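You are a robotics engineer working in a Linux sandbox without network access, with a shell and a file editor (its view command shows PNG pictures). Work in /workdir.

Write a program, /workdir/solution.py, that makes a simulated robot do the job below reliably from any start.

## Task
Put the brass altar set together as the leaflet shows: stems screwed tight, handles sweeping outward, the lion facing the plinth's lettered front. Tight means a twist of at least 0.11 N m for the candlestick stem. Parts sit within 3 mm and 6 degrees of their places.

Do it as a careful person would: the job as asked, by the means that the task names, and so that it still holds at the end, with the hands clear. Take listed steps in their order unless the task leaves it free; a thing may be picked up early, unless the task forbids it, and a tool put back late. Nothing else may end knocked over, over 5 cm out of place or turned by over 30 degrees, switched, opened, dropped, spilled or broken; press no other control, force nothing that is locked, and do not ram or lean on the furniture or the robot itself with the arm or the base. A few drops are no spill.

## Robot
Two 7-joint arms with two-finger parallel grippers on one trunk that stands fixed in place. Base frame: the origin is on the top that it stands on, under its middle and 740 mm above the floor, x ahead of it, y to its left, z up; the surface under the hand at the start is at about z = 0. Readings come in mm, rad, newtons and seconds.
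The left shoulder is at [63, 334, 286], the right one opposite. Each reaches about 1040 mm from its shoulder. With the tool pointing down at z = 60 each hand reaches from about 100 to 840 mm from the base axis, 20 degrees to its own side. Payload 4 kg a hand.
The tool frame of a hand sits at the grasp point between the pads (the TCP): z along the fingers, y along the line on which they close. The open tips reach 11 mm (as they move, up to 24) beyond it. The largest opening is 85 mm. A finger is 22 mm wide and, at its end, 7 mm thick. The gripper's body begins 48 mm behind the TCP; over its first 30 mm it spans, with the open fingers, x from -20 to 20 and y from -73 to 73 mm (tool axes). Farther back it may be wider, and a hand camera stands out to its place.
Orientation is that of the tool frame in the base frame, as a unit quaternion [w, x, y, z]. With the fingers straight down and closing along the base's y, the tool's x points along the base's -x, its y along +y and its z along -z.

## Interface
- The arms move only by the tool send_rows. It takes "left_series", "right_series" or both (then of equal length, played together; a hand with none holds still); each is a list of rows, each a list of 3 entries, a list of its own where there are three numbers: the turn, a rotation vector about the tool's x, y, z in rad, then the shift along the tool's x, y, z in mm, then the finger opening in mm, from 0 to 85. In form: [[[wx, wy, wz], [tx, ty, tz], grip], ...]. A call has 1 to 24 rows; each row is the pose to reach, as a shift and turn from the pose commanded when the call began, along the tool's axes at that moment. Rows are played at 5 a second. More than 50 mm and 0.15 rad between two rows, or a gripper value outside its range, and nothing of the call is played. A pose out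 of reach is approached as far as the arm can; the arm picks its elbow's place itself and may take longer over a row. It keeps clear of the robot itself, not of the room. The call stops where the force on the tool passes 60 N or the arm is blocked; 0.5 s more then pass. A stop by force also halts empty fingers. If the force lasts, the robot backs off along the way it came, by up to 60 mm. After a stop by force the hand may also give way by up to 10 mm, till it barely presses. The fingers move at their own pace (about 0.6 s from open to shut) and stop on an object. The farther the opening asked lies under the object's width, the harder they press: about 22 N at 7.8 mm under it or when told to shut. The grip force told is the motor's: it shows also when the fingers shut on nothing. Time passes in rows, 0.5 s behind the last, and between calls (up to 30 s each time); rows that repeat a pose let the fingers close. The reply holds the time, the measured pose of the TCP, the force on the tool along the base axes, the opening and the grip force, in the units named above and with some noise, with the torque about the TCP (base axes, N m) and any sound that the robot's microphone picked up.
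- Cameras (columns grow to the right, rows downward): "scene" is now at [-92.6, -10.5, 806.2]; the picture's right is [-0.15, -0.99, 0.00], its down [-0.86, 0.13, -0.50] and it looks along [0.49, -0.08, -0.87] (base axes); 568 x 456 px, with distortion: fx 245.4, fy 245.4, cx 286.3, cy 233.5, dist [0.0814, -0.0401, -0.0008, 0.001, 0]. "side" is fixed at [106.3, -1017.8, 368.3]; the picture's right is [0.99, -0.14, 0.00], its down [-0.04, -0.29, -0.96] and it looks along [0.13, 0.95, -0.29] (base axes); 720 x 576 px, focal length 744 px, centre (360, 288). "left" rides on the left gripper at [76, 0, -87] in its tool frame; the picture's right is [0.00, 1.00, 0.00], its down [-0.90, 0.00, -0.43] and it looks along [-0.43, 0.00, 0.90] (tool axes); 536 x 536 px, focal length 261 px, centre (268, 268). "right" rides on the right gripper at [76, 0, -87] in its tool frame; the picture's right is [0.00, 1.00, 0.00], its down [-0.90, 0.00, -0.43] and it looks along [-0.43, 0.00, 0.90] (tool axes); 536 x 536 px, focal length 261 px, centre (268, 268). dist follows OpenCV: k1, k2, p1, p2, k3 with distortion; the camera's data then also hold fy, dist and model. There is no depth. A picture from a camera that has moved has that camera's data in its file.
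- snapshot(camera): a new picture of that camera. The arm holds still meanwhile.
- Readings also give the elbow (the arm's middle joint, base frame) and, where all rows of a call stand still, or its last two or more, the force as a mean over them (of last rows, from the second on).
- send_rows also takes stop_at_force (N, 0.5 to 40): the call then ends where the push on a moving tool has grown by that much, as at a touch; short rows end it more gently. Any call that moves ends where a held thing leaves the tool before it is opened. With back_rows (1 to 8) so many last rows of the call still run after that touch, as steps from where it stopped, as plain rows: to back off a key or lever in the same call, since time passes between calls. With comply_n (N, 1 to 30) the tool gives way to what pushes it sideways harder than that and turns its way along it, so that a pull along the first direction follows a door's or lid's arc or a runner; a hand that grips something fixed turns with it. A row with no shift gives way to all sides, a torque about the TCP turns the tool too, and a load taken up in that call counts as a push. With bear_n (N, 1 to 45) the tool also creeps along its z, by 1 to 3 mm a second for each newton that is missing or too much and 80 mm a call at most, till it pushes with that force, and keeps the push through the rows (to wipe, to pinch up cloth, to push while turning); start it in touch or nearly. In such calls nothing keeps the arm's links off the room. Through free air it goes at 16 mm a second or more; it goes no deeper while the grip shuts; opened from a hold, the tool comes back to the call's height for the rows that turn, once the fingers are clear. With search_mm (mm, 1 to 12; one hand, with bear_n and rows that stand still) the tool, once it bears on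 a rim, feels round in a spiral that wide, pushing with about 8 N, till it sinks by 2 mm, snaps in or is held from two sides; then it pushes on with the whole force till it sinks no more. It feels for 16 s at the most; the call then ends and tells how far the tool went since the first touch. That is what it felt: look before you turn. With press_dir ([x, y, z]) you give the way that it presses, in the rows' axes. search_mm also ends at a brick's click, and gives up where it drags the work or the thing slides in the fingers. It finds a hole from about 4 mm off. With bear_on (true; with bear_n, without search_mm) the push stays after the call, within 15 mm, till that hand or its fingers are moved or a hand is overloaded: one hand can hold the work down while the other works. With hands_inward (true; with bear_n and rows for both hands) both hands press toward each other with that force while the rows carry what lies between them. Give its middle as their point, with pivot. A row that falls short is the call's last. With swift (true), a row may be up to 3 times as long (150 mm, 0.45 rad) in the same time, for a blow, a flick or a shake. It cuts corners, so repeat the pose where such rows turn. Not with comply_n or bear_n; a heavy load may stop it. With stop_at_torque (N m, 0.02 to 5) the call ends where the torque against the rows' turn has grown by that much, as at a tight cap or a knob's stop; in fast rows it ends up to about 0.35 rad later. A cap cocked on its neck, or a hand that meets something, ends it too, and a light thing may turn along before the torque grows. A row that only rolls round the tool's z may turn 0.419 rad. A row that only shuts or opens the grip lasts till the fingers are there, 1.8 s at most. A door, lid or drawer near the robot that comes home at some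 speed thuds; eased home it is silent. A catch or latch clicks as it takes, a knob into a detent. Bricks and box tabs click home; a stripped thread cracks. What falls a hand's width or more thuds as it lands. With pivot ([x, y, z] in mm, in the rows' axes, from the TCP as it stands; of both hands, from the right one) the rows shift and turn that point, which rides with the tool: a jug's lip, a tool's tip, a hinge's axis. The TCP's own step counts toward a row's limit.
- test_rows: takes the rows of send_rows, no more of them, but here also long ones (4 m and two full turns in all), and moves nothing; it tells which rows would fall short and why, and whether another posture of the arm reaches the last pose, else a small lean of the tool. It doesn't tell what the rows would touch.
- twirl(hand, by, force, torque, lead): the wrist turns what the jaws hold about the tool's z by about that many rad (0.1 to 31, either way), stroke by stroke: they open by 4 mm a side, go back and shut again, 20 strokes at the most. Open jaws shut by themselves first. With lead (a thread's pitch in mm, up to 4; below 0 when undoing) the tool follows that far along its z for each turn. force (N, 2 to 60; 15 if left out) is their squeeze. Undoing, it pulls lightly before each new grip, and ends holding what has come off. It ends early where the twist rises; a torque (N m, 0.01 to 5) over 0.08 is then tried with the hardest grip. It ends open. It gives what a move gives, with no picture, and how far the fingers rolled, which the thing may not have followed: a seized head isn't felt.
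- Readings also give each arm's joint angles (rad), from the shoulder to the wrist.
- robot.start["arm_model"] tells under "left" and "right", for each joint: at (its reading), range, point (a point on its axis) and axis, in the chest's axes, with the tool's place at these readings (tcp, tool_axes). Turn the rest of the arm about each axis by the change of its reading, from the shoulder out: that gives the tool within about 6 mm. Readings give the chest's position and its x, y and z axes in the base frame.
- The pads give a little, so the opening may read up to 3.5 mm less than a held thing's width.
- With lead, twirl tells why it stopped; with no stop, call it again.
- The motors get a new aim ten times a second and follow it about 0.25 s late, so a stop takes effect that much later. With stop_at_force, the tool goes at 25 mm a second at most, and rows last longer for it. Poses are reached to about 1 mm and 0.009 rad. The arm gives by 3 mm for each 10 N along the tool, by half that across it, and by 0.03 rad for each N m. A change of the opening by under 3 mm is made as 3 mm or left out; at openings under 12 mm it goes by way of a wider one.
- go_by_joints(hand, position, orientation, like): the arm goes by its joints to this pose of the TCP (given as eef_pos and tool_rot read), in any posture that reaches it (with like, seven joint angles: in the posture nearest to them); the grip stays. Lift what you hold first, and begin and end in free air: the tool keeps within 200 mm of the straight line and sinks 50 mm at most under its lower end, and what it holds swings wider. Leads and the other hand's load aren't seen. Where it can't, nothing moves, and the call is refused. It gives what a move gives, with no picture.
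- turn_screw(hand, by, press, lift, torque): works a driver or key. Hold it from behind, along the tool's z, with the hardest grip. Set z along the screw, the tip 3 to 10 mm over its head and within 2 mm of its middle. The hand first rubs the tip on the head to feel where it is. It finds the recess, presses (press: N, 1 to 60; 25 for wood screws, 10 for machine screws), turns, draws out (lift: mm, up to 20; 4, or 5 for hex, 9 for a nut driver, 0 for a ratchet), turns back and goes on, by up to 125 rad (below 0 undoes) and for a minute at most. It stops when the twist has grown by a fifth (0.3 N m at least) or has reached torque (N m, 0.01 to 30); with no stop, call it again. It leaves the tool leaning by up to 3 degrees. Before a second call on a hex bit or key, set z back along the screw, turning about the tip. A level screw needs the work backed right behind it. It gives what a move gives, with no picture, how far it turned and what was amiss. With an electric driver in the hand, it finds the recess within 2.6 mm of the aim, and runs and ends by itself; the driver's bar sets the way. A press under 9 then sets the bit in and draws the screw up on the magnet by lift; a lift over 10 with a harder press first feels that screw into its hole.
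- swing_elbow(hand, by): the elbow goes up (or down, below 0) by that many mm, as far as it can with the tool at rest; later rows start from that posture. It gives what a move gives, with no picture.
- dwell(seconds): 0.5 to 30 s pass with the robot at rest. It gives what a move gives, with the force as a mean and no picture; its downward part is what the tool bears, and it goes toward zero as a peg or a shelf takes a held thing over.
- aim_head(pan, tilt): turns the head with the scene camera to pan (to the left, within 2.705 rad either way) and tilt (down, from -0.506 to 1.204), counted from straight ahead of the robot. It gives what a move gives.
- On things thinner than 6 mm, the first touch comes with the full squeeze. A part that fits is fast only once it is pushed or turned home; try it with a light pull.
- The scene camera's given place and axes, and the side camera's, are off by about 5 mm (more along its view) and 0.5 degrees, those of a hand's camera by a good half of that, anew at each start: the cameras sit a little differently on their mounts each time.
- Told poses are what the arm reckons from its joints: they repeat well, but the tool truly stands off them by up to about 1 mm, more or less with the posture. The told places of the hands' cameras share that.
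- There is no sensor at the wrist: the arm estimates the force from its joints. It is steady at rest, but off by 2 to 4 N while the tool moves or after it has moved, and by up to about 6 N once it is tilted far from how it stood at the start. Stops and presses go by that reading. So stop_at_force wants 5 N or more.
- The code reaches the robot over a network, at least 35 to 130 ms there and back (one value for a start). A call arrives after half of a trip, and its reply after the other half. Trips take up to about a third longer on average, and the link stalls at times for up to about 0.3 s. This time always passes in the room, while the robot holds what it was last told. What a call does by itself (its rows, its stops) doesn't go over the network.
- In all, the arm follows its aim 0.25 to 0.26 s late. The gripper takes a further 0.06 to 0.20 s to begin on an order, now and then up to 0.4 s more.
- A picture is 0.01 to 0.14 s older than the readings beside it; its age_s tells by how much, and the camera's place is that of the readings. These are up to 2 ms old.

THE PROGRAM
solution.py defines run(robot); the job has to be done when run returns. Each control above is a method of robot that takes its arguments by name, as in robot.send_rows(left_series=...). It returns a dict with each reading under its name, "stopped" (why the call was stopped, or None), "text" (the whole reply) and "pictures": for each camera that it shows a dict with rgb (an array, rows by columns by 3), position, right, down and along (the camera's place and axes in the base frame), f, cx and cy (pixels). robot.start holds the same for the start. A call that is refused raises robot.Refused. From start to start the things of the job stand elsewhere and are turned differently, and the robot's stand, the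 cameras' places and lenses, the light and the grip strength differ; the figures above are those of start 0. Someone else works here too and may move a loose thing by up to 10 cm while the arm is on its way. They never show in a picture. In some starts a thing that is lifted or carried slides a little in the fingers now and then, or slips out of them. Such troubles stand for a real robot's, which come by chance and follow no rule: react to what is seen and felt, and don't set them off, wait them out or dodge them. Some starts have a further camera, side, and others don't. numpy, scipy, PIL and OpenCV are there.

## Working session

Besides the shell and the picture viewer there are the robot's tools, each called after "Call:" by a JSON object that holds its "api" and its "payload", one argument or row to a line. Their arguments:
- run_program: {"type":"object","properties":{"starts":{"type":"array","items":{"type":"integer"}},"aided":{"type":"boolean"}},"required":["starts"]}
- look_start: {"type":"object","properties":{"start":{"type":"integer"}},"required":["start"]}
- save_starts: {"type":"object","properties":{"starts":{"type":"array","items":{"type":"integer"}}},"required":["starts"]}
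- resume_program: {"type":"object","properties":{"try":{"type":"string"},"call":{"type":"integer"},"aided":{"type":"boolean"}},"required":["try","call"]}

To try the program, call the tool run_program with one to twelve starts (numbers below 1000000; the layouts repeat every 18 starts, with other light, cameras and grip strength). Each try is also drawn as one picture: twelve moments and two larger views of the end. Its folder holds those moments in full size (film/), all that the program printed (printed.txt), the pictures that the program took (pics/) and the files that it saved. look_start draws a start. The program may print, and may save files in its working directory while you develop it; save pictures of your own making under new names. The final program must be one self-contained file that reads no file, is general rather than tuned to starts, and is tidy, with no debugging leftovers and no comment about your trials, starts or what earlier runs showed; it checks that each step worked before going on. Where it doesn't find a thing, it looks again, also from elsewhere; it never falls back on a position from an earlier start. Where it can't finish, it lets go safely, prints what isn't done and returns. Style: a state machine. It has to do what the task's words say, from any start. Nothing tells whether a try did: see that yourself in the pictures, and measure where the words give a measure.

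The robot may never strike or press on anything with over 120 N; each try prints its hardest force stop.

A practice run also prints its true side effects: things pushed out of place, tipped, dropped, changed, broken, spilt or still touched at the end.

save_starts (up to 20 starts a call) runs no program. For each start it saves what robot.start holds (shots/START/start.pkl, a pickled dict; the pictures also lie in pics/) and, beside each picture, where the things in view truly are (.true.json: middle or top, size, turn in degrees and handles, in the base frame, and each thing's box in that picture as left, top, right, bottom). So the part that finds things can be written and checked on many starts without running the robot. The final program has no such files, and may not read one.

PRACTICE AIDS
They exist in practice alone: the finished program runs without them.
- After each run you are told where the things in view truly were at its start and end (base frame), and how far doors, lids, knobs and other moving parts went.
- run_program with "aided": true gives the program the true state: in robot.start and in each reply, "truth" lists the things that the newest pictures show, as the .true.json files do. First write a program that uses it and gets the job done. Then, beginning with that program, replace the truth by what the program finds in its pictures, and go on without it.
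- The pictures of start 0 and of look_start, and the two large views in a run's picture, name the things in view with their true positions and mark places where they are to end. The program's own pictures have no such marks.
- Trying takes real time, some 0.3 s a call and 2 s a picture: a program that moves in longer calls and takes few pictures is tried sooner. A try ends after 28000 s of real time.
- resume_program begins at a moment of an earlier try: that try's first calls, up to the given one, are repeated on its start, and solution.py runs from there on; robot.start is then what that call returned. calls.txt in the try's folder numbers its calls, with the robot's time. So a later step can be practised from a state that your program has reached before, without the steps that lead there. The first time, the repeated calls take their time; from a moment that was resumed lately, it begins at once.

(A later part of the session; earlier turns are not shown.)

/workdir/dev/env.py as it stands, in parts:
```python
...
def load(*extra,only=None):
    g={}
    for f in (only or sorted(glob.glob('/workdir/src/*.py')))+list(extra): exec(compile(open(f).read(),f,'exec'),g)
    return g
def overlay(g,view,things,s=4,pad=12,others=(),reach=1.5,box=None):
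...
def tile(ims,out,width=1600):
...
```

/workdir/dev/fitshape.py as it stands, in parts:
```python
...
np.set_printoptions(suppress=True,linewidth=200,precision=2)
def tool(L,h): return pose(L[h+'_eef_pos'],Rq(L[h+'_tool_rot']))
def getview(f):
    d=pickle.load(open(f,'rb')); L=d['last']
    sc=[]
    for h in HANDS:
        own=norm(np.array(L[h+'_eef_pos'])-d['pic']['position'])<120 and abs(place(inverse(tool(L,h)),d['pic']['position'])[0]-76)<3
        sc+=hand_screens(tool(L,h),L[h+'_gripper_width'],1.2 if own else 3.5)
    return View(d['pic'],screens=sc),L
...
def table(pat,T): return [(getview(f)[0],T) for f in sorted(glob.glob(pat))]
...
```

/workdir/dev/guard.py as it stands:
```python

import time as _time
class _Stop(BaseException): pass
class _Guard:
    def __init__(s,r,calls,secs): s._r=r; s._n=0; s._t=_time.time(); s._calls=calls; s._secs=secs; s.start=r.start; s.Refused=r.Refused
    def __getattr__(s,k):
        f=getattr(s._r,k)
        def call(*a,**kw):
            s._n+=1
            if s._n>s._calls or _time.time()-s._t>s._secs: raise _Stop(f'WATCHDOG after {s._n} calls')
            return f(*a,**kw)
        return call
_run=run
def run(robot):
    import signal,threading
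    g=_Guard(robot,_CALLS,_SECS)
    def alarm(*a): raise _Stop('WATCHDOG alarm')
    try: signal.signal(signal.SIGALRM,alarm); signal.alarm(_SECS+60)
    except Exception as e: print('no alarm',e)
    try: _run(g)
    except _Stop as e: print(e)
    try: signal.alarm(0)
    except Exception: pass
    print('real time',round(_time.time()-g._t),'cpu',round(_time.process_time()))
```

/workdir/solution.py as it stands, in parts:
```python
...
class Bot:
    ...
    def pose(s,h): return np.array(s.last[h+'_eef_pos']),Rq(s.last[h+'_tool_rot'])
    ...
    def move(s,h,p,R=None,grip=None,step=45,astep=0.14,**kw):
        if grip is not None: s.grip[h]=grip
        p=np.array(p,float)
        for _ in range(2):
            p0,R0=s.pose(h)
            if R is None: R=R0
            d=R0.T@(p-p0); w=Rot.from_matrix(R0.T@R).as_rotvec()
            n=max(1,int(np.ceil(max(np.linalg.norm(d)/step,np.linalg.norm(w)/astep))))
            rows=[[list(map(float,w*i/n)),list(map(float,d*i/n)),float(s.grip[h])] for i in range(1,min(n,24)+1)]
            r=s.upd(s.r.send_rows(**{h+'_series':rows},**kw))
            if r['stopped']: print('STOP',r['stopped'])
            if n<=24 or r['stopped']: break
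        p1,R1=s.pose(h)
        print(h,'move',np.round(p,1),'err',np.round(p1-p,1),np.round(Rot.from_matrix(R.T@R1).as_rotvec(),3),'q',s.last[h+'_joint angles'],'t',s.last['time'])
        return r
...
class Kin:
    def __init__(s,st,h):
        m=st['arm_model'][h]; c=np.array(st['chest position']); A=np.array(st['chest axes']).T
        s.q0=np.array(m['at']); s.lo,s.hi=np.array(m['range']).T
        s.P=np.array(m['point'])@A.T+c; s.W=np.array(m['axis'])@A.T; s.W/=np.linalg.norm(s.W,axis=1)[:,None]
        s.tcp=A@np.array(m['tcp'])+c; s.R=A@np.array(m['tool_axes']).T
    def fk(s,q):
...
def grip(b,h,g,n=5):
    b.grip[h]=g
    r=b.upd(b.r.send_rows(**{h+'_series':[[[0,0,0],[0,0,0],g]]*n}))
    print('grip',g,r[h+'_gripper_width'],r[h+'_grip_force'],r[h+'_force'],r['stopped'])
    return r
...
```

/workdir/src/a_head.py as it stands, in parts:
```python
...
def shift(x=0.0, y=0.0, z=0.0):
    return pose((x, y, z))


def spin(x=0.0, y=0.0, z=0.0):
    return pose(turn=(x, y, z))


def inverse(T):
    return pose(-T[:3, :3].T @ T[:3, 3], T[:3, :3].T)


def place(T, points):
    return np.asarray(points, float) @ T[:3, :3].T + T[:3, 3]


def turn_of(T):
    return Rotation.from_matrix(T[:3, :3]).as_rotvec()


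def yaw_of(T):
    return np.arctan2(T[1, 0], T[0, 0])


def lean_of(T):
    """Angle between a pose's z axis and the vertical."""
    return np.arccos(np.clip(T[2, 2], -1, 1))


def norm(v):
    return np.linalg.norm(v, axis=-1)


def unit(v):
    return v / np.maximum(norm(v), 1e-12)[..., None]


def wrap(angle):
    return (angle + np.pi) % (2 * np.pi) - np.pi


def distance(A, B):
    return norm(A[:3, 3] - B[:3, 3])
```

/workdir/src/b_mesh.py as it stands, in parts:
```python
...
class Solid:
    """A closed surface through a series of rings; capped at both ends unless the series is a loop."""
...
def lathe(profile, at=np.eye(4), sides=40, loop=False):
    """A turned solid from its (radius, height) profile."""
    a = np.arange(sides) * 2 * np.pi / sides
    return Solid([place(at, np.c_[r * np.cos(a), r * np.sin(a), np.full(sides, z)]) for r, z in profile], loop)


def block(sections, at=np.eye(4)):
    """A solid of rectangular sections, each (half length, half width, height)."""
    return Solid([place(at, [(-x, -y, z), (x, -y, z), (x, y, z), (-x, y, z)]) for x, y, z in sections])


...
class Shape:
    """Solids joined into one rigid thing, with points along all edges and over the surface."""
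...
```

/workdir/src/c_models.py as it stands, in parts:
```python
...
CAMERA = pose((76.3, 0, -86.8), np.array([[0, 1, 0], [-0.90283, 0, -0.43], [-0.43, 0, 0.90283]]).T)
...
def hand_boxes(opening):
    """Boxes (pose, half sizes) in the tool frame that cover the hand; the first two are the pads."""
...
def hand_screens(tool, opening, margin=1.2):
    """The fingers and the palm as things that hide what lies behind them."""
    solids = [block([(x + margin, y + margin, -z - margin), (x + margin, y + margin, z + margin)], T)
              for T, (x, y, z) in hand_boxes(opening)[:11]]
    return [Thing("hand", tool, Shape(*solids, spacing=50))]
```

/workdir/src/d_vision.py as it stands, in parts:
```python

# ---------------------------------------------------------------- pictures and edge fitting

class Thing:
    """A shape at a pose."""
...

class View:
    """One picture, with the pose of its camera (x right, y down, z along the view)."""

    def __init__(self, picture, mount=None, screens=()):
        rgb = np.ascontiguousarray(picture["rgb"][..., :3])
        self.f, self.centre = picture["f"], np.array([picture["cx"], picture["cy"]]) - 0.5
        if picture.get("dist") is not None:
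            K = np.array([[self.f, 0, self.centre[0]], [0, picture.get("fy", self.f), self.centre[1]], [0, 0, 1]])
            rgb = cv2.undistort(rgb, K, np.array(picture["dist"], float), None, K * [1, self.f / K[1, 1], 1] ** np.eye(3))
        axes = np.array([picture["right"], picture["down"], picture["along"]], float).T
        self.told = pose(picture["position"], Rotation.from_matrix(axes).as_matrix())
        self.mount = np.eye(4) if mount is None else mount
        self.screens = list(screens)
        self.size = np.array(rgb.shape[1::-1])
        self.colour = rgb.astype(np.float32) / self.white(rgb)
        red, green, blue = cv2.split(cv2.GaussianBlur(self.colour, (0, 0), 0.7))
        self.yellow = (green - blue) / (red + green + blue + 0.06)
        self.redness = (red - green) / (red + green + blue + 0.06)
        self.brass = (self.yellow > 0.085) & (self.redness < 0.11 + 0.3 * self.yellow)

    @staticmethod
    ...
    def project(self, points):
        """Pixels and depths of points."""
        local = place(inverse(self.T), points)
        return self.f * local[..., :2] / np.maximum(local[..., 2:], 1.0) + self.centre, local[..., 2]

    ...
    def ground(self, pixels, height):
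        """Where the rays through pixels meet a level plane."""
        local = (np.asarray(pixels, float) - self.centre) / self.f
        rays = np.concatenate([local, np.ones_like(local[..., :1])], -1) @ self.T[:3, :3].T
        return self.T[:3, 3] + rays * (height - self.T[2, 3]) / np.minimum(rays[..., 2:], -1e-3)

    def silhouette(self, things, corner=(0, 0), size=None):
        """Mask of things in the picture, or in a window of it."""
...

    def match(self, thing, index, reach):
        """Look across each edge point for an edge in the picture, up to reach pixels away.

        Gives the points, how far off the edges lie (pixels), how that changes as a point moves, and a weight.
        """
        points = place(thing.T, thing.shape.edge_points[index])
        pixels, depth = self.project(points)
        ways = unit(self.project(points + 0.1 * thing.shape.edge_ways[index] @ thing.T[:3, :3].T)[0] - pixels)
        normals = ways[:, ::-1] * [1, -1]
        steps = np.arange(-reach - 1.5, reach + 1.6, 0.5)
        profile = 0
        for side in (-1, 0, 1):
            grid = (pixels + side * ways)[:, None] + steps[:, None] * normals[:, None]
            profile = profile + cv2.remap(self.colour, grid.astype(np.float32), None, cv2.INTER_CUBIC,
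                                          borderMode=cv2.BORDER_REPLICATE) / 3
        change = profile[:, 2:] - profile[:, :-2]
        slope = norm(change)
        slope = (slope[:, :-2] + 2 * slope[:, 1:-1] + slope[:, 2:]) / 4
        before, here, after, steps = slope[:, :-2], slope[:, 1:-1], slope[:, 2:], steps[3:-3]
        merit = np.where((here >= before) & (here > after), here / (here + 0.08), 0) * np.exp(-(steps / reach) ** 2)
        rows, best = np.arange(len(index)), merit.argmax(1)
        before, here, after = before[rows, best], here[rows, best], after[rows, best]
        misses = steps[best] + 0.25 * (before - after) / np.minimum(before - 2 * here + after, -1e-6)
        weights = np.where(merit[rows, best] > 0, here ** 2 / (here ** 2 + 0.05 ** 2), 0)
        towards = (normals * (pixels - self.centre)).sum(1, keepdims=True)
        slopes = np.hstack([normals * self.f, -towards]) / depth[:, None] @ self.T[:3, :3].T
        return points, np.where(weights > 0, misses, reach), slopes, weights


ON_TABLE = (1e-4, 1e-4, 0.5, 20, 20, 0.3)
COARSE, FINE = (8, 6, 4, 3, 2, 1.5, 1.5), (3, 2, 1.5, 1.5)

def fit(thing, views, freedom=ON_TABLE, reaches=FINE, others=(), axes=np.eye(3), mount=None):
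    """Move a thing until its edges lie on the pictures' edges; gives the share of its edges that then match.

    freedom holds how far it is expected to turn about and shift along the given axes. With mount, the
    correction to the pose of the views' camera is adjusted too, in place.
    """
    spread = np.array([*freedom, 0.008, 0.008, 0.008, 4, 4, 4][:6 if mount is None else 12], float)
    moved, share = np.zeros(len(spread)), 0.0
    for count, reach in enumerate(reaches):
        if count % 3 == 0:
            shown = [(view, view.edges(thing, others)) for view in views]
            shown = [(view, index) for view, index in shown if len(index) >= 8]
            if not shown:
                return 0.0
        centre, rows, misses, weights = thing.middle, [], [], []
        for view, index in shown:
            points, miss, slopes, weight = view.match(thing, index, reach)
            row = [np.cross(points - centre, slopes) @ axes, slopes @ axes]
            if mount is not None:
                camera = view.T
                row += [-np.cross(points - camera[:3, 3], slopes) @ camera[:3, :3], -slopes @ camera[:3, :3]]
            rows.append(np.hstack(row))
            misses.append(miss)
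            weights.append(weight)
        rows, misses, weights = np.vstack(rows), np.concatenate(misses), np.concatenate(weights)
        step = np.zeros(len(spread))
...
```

```bash
cd /workdir
cat >> src/c_models.py <<'E'

# ---------------------------------------------------------------- the parts (front is -y, z is up when assembled)

PLINTH_TOP, FOOT_X, FOOT_TOP, LEG_CIRCLE = 22.0, 110.0, 52.0, 30.0
PIN_LENGTH, LUG_X, LUG_TOP, URN_TOP, PLUG_LENGTH, STEM_SHOULDER, PAN_FLOOR = 8.0, 49.0, 78.0, 102.0, 6.0, 77.0, 3.0
LEGS = [spin(z=a) @ shift(LEG_CIRCLE) for a in np.radians([-90, 30, 150])]


def foot_solid(at):
    return lathe([(33.3, 22), (33.3, 27), (24, 38), (12, 48), (12, FOOT_TOP), (3, FOOT_TOP), (3, 59.5), (1.9, 61)], at)


def plinth_solids():
    rings = [lathe([(7.6, 21), (7.6, 22.4), (3.85, 22.4), (3.85, 22.05)], leg, 20) for leg in LEGS]
    return [block([(150, 55, 0), (150, 55, PLINTH_TOP)]), foot_solid(shift(-FOOT_X)), foot_solid(shift(FOOT_X)), *rings]


def urn_solids():
    body = lathe([(14, 32), (30.3, 37.6), (38.2, 47.9), (41.7, 55.5), (41.7, 68), (37.6, 73), (24, 82), (24, 98.1),
                  (26, 99), (26, URN_TOP), (19.9, URN_TOP), (19.9, 66), (14, 56), (6, 51)])
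    leg = [(2.2, 0), (3.2, 1.2), (3.2, PIN_LENGTH), (7, PIN_LENGTH), (7, 12.7), (4.7, 17), (6.3, 29.8), (9.4, 40), (6.4, 46)]
    lug = [(9.8, 8.3, 62.3), (9.8, 8.3, LUG_TOP), (4.5, 4.5, LUG_TOP), (4.5, 4.5, 66)]
    return [body, *(lathe(leg, at, 16) for at in LEGS), block(lug, shift(-LUG_X)), block(lug, shift(LUG_X))]


def handle_solids(at=np.eye(4)):
    """The handle sweeps toward +x; its origin is where the tenon leaves it."""
    sections = [(8.6, 0, -7.6, 0), (4.5, 20, -9, 22.5), (7, 34, -6, 42), (12, 43, 0, 54), (23.3, 49.3, 14, 62)]
    blade = Solid([place(at, [(a, -6, b), (c, -6, d), (c, 6, d), (a, 6, b)]) for a, b, c, d in sections])
    return [blade, block([(2.7, 2.7, -10.5), (4, 4, -8.4), (4, 4, 1)], at)]


def lid_solids():
    dome = lathe([(18.5, 0), (19.5, PLUG_LENGTH), (26.5, PLUG_LENGTH), (26.5, 9.2), (23.5, 14.8), (18.3, 19.4), (8.1, 23.5)])
    lion = [egg((0, 3.4, 30.4), (8.7, 10.1, 8.4)), egg((0, -1.2, 40.6), (6.7, 6.3, 9.9)),
            egg((0, -1.7, 52.1), (9.3, 6.8, 8.4)), egg((0, -6, 52.5), (7.8, 7.1, 6.6)),
            egg((0, -12.5, 50.1), (4.1, 3.1, 3.8)), egg((0, 13.5, 40.2), (3.7, 3.8, 8.7), -0.29)]
    for side in (-1, 1):
        lion += [egg((6 * side, -4.5, 60.2), (2.1, 1.2, 3.2), sides=8),
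                 lathe([(2.6, 0), (2.6, 19.3)], pose((4.9 * side, -9.4, 22.4), (-0.177, 0, 0)), 8)]
    vents = [egg((19.85 * np.cos(a), 19.85 * np.sin(a), 17.2), (2.3, 2.3, 1.2), sides=8) for a in np.arange(8) * np.pi / 4]
    return [dome, *lion, *vents]


RACK_SLOTS = [shift(-40, 0, 20), shift(25, 0, 20)]
STAND = block([(60, 22.5, 0), (60, 22.5, 20)])
SHAPES = {
    "plinth": Shape(*plinth_solids()),
    "foot": Shape(foot_solid(np.eye(4))),
    "urn": Shape(*urn_solids()),
    "handle": Shape(*handle_solids(), spacing=1),
    "stand": Shape(STAND),
    "rack": Shape(STAND, *handle_solids(RACK_SLOTS[0]), *handle_solids(RACK_SLOTS[1])),
    "lid": Shape(*lid_solids()),
    "stem": Shape(lathe([(3.1, 10), (3.1, 0), (14, 0), (14, 11.1), (8, 15.2), (7.2, 21.3), (13.5, 30.4), (13.5, 44.3),
                         (7, 54.5), (6, 66.4), (10.9, 72.6), (10.9, STEM_SHOULDER), (3.9, STEM_SHOULDER), (3.9, 87.5),
                         (2.4, 90)]), spacing=1),
    "pan": Shape(lathe([(4.35, 0), (10, 0), (27, 4.4), (27, 12.6), (24.5, 12.6), (24.5, 4.8), (4.35, PAN_FLOOR)],
                       loop=True)),
    "socket": Shape(lathe([(4.3, 10), (4.3, 0), (10, 0), (10, 3), (9, 6), (11, 24), (12, 28), (12, 31), (10, 31),
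                           (8, 14)]), spacing=1),
}
ROUND = ("stem", "pan", "socket", "foot")

E
python3 - <<'E'
s=open('/workdir/src/d_vision.py').read()
old=s[s.index("    def match(self"):s.index("ON_TABLE =")]
new='''    def match(self, thing, index, reach, masks=None):
        """Look across each edge point for an edge in the picture, up to reach pixels away.

        With masks (of the thing, and of other brass), only the outline counts, and only where yellow ends.
        Gives the points, how far off the edges lie (pixels), how that changes as a point moves, and a weight.
        """
        points = place(thing.T, thing.shape.edge_points[index])
        pixels, depth = self.project(points)
        ways = unit(self.project(points + 0.1 * thing.shape.edge_ways[index] @ thing.T[:3, :3].T)[0] - pixels)
        normals = ways[:, ::-1] * [1, -1]
        steps = np.arange(-reach - 1.5, reach + 1.6, 0.5)

        def across(image, offsets):
            grids = [(pixels + side * ways)[:, None] + offsets[:, None] * normals[:, None] for side in (-1, 0, 1)]
            return sum(cv2.remap(image, grid.astype(np.float32), None, cv2.INTER_CUBIC,
                                 borderMode=cv2.BORDER_REPLICATE) for grid in grids) / 3

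        if masks is None:
            profile = across(self.colour, steps)
            slope, faint = norm(profile[:, 2:] - profile[:, :-2]), 0.05
        else:
            own, other = (across(mask, np.array([-2.0, 2.0])) > 0.5 for mask in masks)
            outward = (own[:, 0].astype(int) - own[:, 1]) * ~(other & ~own).any(1)
            profile = across(self.yellow, steps) * outward[:, None]
            slope, faint = np.maximum(profile[:, :-2] - profile[:, 2:], 0), 0.015
        slope = (slope[:, :-2] + 2 * slope[:, 1:-1] + slope[:, 2:]) / 4
        before, here, after, steps = slope[:, :-2], slope[:, 1:-1], slope[:, 2:], steps[3:-3]
        merit = ((here >= before) & (here > after)) * here / (here + 1.6 * faint) * np.exp(-(steps / reach) ** 2)
        rows, best = np.arange(len(index)), merit.argmax(1)
        before, here, after = before[rows, best], here[rows, best], after[rows, best]
        misses = steps[best] + 0.25 * (before - after) / np.minimum(before - 2 * here + after, -1e-6)
        weights = np.where(merit[rows, best] > 0, here ** 2 / (here ** 2 + faint ** 2), 0)
        towards = (normals * (pixels - self.centre)).sum(1, keepdims=True)
        slopes = np.hstack([normals * self.f, -towards]) / depth[:, None] @ self.T[:3, :3].T
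        return points, np.where(weights > 0, misses, reach), slopes, weights

    def cover(self, thing, others=()):
        """Share of a thing's unhidden silhouette that is brass-coloured, and that part's area in pixels."""
        mask = self.silhouette([thing]) & ~self.screened & ~self.silhouette([o for o in others if o.kind != "plinth"])
        return self.brass[mask].sum() / max(mask.sum(), 1), mask.sum()


'''
s=s.replace(old,new)
s=s.replace('''        self.brass = (self.yellow > 0.085) & (self.redness < 0.11 + 0.3 * self.yellow)
''','''        self.screened = self.silhouette(self.screens)
        self.brass = (self.yellow > 0.075) & (self.redness < 0.11 + 0.3 * self.yellow) & ~self.screened
''')
s=s.replace("COARSE, FINE = (8, 6, 4, 3, 2, 1.5, 1.5), (3, 2, 1.5, 1.5)","COARSE, FINE = (12, 8, 5, 3, 2, 1.5, 1.5), (3, 2, 1.5, 1.5)")
s=s.replace('''    for count, reach in enumerate(reaches):
        if count % 3 == 0:
''','''    brass = [other for other in others if other.kind in BRASS]
    for count, reach in enumerate(reaches):
        if count == 0 or reaches[count - 1] >= 3:
''')
s=s.replace('''            points, miss, slopes, weight = view.match(thing, index, reach)
''','''            masks = None
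            if reach > 3 and thing.kind in BRASS:
                masks = [view.silhouette(things).astype(np.float32) for things in ([thing], brass)]
            points, miss, slopes, weight = view.match(thing, index, reach, masks)
''')
s+='''
def rest_poses(kind):
    """The ways a part can lie on the table, the upright one first, each with its middle over the origin."""
    shape = SHAPES[kind]
    downs = [-UP] + [np.array(down, float) for down in OTHER_RESTS.get(kind, ())]
    poses = []
    for down in downs:
        T = pose(turn=Rotation.align_vectors(-UP, down)[0].as_matrix()) if down[2] < 1 else spin(y=np.pi)
        poses.append(pose(-place(T, shape.middle) * [1, 1, 0] - place(T, shape.points)[:, 2].min() * UP) @ T)
    return poses if kind != "foot" else [np.eye(4)]


def yaw_choices(kind, rest, count=24):
    return [0.0] if kind in ROUND and abs(rest[2, 2]) > 0.99 else np.arange(count) * 2 * np.pi / count


def guesses(view, kinds, known, near=None):
    """Things whose silhouettes are like the brass patches that the known things don't account for."""
    explained = cv2.dilate(view.silhouette(known).astype(np.uint8), np.ones((5, 5), np.uint8)).astype(bool)
    mask = cv2.morphologyEx(view.brass.astype(np.uint8), cv2.MORPH_CLOSE, np.ones((3, 3), np.uint8)) & ~explained
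    _, labels, boxes, centres = cv2.connectedComponentsWithStats(mask.astype(np.uint8))
    blind = view.screened | explained
    found = []
    for label in range(1, len(boxes)):
        spot = view.ground(centres[label], 20)
        scale = view.f / max(view.project(spot)[1], 1)
        if not (150 < boxes[label, 4] / scale ** 2 < 16000 and boxes[label, 4] > 25 and on_table(spot)) or (
                near is not None and norm(spot[:2] - near[:2]) > 200):
            continue
        corner = np.maximum(centres[label] - 110 * scale, 0).astype(int)
        end = np.minimum(centres[label] + 110 * scale, view.size).astype(int)
        window = np.s_[corner[1]:end[1], corner[0]:end[0]]
        patch, seen = labels[window] == label, ~blind[window]
        ranked = []
        for kind in kinds:
            for rest in RESTS[kind]:
                ratio = boxes[label, 4] / scale ** 2 / SHAPES[kind].radius ** 2
                if not 0.25 < ratio < 4.5:
                    continue
                height = place(rest, SHAPES[kind].middle)[2]
                tries = []
                for yaw in yaw_choices(kind, rest):
                    thing = Thing(kind, pose(view.ground(centres[label], height) * [1, 1, 0], (0, 0, yaw)) @ rest)
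                    drawn = view.silhouette([thing], corner, end - corner)
                    moments = cv2.moments((drawn & seen).astype(np.uint8))
                    if not moments["m00"]:
                        continue
                    middle = np.array([moments["m10"], moments["m01"]]) / moments["m00"] + corner
                    thing.T = pose(view.ground(centres[label], height) - view.ground(middle, height)) @ thing.T
                    drawn = np.roll(drawn, np.round(centres[label] - middle).astype(int), (1, 0)) & seen
                    tries.append(((drawn & patch).sum() / (drawn | patch).sum(), yaw, thing))
                tries.sort(key=lambda entry: -entry[0])
                ranked += tries[:1] + [t for t in tries if abs(wrap(t[1] - tries[0][1])) > 1.5][:1]
        ranked.sort(key=lambda entry: -entry[0])
        found += [thing for overlap, _, thing in ranked[:4] if overlap > max(0.5, ranked[0][0] - 0.15)]
    return found


def alike(a, b, reach=4.0):
    """Whether two things are the same kind in nearly the same pose."""
    between = inverse(a.T) @ b.T
    angle = lean_of(between) if a.kind in ROUND else norm(turn_of(between))
    return a.kind == b.kind and norm(a.middle - b.middle) < reach and angle < 0.2


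def evidence(thing, views, others=(), reaches=COARSE):
    """Fit a guess and tell how well the pictures bear it out, from 0 to 1."""
    views = [view for view in views if view.inside(view.project(thing.middle)[0], 6)]
    views = sorted(views, key=lambda view: norm(view.T[:3, 3] - thing.middle))[:5]
    share = fit(thing, views, ON_TABLE, reaches, others)
    covers = np.array([view.cover(thing, others) for view in views]).reshape(-1, 2)
    return share * min(1.0, np.average(covers[:, 0], weights=covers[:, 1] + 1e-6) / 0.85) ** 2 if share else 0.0


def detect(views, kinds, known=(), near=None):
    """Things of these kinds that the pictures show besides the known ones, the surest first."""
    tried, rated = [], []
    hiding = [thing for thing in known if thing.kind != "leaflet"]
    for view in views:
        for thing in guesses(view, kinds, hiding, near):
            if not any(alike(thing, other, 5) for other in tried):
                tried += [Thing(thing.kind, thing.T), thing]
                thing.score = evidence(thing, views, known)
                rated.append(thing)
    found = []
    for thing in sorted(rated, key=lambda thing: -thing.score):
        if thing.score > 0.4 and all(norm((thing.middle - other.middle)[:2]) > 22 for other in found):
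            found.append(thing)
    return found


def detect_plinth(views):
    """The plinth, from two candlestick feet the right way apart; its three holes tell its front."""
    feet = [thing.T[:3, 3] for view in views for thing in guesses(view, ["foot"], ())]
    rated = []
    for a, b in itertools.permutations(feet, 2):
        plinth = Thing("plinth", pose((a + b) / 2, (0, 0, np.arctan2(*(b - a)[1::-1]))))
        if abs(norm(b - a) - 2 * FOOT_X) < 15 and not any(alike(plinth, other, 15) for _, other in rated):
            rated.append((fit(plinth, views, reaches=(8, 6, 4, 3, 2, 2)), plinth))
    share, plinth = max(rated, key=lambda entry: entry[0], default=(0, None))
    return plinth if share > 0.3 else None


def on_table(point):
    return -60 < point[0] < 620 and abs(point[1]) < 800


BRASS = ("urn", "handle", "lid", "stem", "pan", "socket", "foot", "rack", "stand")
OTHER_RESTS = {"stem": [(1, 0, 0.02)]}
RESTS = {kind: rest_poses(kind) for kind in BRASS}

'''
open('/workdir/src/d_vision.py','w').write(s)
E
cat > src/e_motion.py <<'E'

# ---------------------------------------------------------------- obstacles and arms

class Setback(Exception):
    """A step didn't go as it should; the part is looked for and taken again."""


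def column(x, y, radius, height):
    a, z = np.meshgrid(np.arange(0, 2 * np.pi, 16 / radius), np.arange(0, height, 16))
    return np.c_[x + radius * np.cos(a.ravel()), y + radius * np.sin(a.ravel()), z.ravel()]


class Gripper:
    """The hand at one opening, with what it holds, for measuring gaps to clouds of points."""

    def __init__(self, opening, load=None):
        boxes = hand_boxes(opening)
        if load is not None:
            boxes.append((load.T @ pose(load.shape.middle), (load.shape.high - load.shape.low) / 2))
        self.frames = np.array([T for T, _ in boxes])
        self.halves = np.array([half for _, half in boxes])
        signs = np.array(list(itertools.product((-1, 1), repeat=3)))
        self.corners = np.vstack([place(T, signs * half) for T, half in boxes])
        self.low, self.high = self.corners.min(0), self.corners.max(0)

    def gap(self, tool, cloud, limit=25.0):
        """The smallest gap to the points, up to limit."""
        local = place(inverse(tool), cloud)
        local = local[((local > self.low - limit) & (local < self.high + limit)).all(1)]
        if not len(local):
            return limit
        inside = (local[None] - self.frames[:, None, :3, 3]) @ self.frames[:, :3, :3]
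        return min(limit, norm(np.maximum(np.abs(inside) - self.halves[:, None], 0)).min())

    def lowest(self, tool):
        return (self.corners @ tool[2, :3]).min() + tool[2, 3]


def swing(start, end):
    """The shortest turn that takes one direction to another."""
    axis = np.cross(start, end)
    return Rotation.from_rotvec(unit(axis) * np.arctan2(norm(axis), start @ end)).as_matrix()


class Arm:
    """One arm: its readings, its reach, and the calls that move it."""

    def __init__(self, robot, name):
        self.robot, self.name = robot, name
        model, chest = robot.start["arm_model"][name], np.array(robot.start["chest position"])
        joints = np.array(model["point"])
        self.shoulder = chest + [*joints[0, :2], joints[1, 2]]
        self.upper, self.fore, self.wrist = norm(np.diff([*joints[[1, 3, 5]], model["tcp"]], axis=0))
        self.roll_sign = np.sign(np.dot(model["axis"][6], model["tool_axes"][2]))
        self.side = np.sign(self.shoulder[1])
        self.read(robot.start)
        self.aim, self.opening = self.tool, 85.0
        self.mount, self.offsets, self.load, self.parked = np.eye(4), [], None, False

    def read(self, reply):
        def value(key):
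            return np.array(reply[f"{self.name}_{key}"], float)

        self.tool = pose(value("eef_pos"), Rotation.from_quat(np.roll(value("tool_rot"), -1)).as_matrix())
        self.joints, self.elbow, self.force, self.torque = map(value, ("joint angles", "elbow", "force", "torque"))
        self.width, self.squeeze = float(value("gripper_width")), float(value("grip_force"))
        self.stopped = reply["stopped"]
        self.short = any("out of reach" in key for key in reply)

    def look(self):
        """A picture from the hand's camera. Its pose also gives the tool's more finely than the readings do."""
        picture = self.robot.snapshot(camera=self.name)["pictures"][self.name]
        self.offsets.append(picture["position"] - (self.tool @ CAMERA)[:3, 3])
        picture = dict(picture, position=picture["position"] - np.median(self.offsets, axis=0))
        self.tool = camera_pose(picture) @ inverse(CAMERA)
        return View(picture, self.mount, hand_screens(self.tool, self.width))

    def rows(self, poses, opening):
        steps = [inverse(self.aim) @ T for T in poses]
        return {f"{self.name}_series": [[turn_of(T).tolist(), T[:3, 3].tolist(), float(opening)] for T in steps]}

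    def play(self, poses, opening=None, **options):
        """Send one call of rows; tells whether it ran to its end."""
        self.opening = self.opening if opening is None else opening
        self.parked = False
        reply = self.robot.send_rows(**self.rows(poses, self.opening), **options)
        self.read(reply)
        yielded = "now the measured one" in reply["text"] or self.short or self.stopped
        self.aim = self.tool if yielded or distance(self.tool, poses[-1]) > 6 else poses[-1]
        return not (self.stopped or self.short)

    def follow(self, path, step=40.0, turn=0.13, **options):
        """Go through poses in even rows; tells whether the last was reached without a stop."""
        poses = subdivide([self.aim, *path], step, turn)
        return all(self.play(poses[i:i + 22], **options) for i in range(0, len(poses), 22))

    def set_fingers(self, opening):
        self.play([self.aim] * 5, float(np.clip(opening, 0, 85)))

    def can_follow(self, path):
        """Ask the controller whether it would get through these poses."""
        poses = [path[i] for i in np.unique(np.linspace(0, len(path) - 1, 24).round().astype(int))]
        try:
            return "fall short" not in self.robot.test_rows(**self.rows(poses, self.opening))["text"]
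        except self.robot.Refused:
            return False

    def posture(self, position, way):
        """With the elbow up: the wrist's span from the shoulder, the elbow, the wrist's bend and the unrolled tool."""
        wrist = position - self.wrist * way
        span = norm(wrist - self.shoulder)
        out = (wrist - self.shoulder) / span
        across = unit(np.cross(out, UP))
        along = np.clip((self.upper ** 2 - self.fore ** 2 + span ** 2) / (2 * span), -self.upper, self.upper)
        elbow = self.shoulder + along * out + np.sqrt(self.upper ** 2 - along ** 2) * np.cross(across, out)
        forearm = unit(wrist - elbow)
        frame = swing(forearm, way) @ np.column_stack([np.cross(across, forearm), across, forearm])
        return span, elbow, np.arccos(np.clip(forearm @ way, -1, 1)), frame

    def roll(self, tool):
        """How far the wrist is rolled from the middle of its range."""
        return yaw_of(self.posture(tool[:3, 3], tool[:3, 2])[3].T @ tool[:3, :3])

    def strain(self, tool):
        """A cost for nearing the arm's limits; infinite beyond them."""
        span, _, bend, frame = self.posture(tool[:3, 3], tool[:3, 2])
        if not (252 < span < self.upper + self.fore - 8 and bend < 1.98):
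            return np.inf
        excess = np.array([(285 - span) / 40, (span - 680) / 50, (0.35 - bend) / 0.35, (bend - 1.8) / 0.2,
                           (abs(yaw_of(frame.T @ tool[:3, :3])) - 2.3) / 0.5])
        return (np.maximum(excess, 0) ** 2).sum()

    def arc(self, start, end, start_roll=None, bow=0.0):
        """Poses from start to end that lead the wrist round the shoulder and keep its roll within range."""
        def polar(T):
            x, y, _ = T[:3, 3] - self.wrist * T[:3, 2] - self.shoulder
            return np.array([np.hypot(x, y), np.arctan2(y, x), T[2, 3], self.roll(T)])

        a, b = polar(start), polar(end)
        if start_roll is not None:
            a[3] = start_roll + wrap(a[3] - start_roll)
        tilt = Rotation.from_matrix(swing(start[:3, 2], end[:3, 2])).as_rotvec()
        count = int(max(distance(start, end) / 35, abs(b[3] - a[3]) / 0.2, abs(b[1] - a[1]) / 0.12, norm(tilt) / 0.12)) + 1
        poses = []
        for t in np.arange(1, count) / count:
            radius, bearing, height, roll = a + t * (b - a) - [bow * np.sin(np.pi * t), 0, 0, 0]
            way = Rotation.from_rotvec(t * tilt).apply(start[:3, 2])
            position = self.shoulder + [radius * np.cos(bearing), radius * np.sin(bearing), 0] + self.wrist * way
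            position[2] = height
            poses.append(pose(position, self.posture(position, way)[3]) @ spin(z=roll))
        return poses + [end]

    def raise_elbow(self):
        """Keep the arm's links high above the table."""
        lack = self.posture(self.tool[:3, 3], self.tool[:3, 2])[1][2] - self.elbow[2]
        if lack > 70:
            try:
                self.read(self.robot.swing_elbow(hand=self.name, by=float(lack)))
                self.aim = self.tool
            except self.robot.Refused:
                pass


def subdivide(path, step, turn):
    """The poses of a path after its first, with more put in so that no step is too long."""
    poses = []
    for A, B in zip(path, path[1:]):
        rotation = turn_of(inverse(A) @ B)
        count = int(max(distance(A, B) / step, norm(rotation) / turn)) + 1
        poses += [pose(A[:3, 3] + t * (B - A)[:3, 3], (A @ pose(turn=t * rotation))[:3, :3])
                  for t in np.arange(1, count + 1) / count]
    return poses


def raised(T, height):
    return shift(z=max(0.0, height - T[2, 3])) @ T


def routes(arm, start, end, gripper, cloud, start_roll=None, margin=15.0):
    """Free paths from start to end: up, round the shoulder and down, the lowest first."""
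    least = min(margin, gripper.gap(start, cloud) - 0.5, gripper.gap(end, cloud) - 0.5)
    floor = min(start[2, 3], end[2, 3])
    for height, bow in itertools.product([floor, *np.arange(floor // 50 * 50 + 50, 440, 50)], (0, 90, -90)):
        A, B = raised(start, height), raised(end, height)
        if bow and distance(A, B) < 120:
            continue
        up, over, down = subdivide([start, A], 25, 1), arm.arc(A, B, start_roll, bow), subdivide([B, end], 25, 1)
        if (all(np.isfinite(arm.strain(T)) for T in over) and
                all(gripper.gap(T, cloud) >= max(least, 1) for T in up + down) and
                all(gripper.gap(T, cloud) >= (margin if distance(start, end) > 60 else max(least, 1))
                    and gripper.lowest(T) > min(margin, gripper.lowest(start), gripper.lowest(end)) - 1
                    for T in over[:-1])):
            yield [A, *over, end]

E
python3 - <<'E'
s=open('/workdir/src/d_vision.py').read()
s=s.replace('''        axes = np.array([picture["right"], picture["down"], picture["along"]], float).T
        self.told = pose(picture["position"], Rotation.from_matrix(axes).as_matrix())
''','''        self.told = camera_pose(picture)
''')
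s=s.replace('''class View:''','''def camera_pose(picture):
    axes = np.array([picture["right"], picture["down"], picture["along"]], float).T
    return pose(picture["position"], Rotation.from_matrix(axes).as_matrix())


class View:''')
open('/workdir/src/d_vision.py','w').write(s)
E
cat > dev/t_side.py <<'E'
from dev.env import *
g=load(); globals().update(g)
# leaflet geometry: show side/scene pictures with the true box drawn
ims=[]
for s in (0,2,8):
  d=pickle.load(open(f'shots/{s}/start.pkl','rb'))
  th={t['name']:t for c in ('scene','side','left','right') for t in json.load(open(f'shots/{s}/pics/000_{c}.true.json'))['things']}
  for c in ('side',) if s!=8 else ('scene',):
    v=View(d['pictures'][c]); im=np.clip(v.colour[:,:,::-1]*200,0,255).astype('u1')
    for n in ('gift box leaflet','altar set leaflet'):
        if n not in th: continue
        t=th[n]; T=pose(t['centre'][:2]+[0],(0,0,np.radians(t['yaw'])))
        for yy in (-96,-50,0,50,96):
          for zz in (0,265):
            p=v.project(place(T,[(-210,yy,zz),(210,yy,zz)]))[0].astype(int); cv2.line(im,tuple(p[0]),tuple(p[1]),(0,0,255) if yy!=50 else (255,0,0),1)
    ims.append(im)
tile(ims,'v/a.png',2100)
E
timeout 100 python3 -m dev.t_side
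```

```text
(no output)
```

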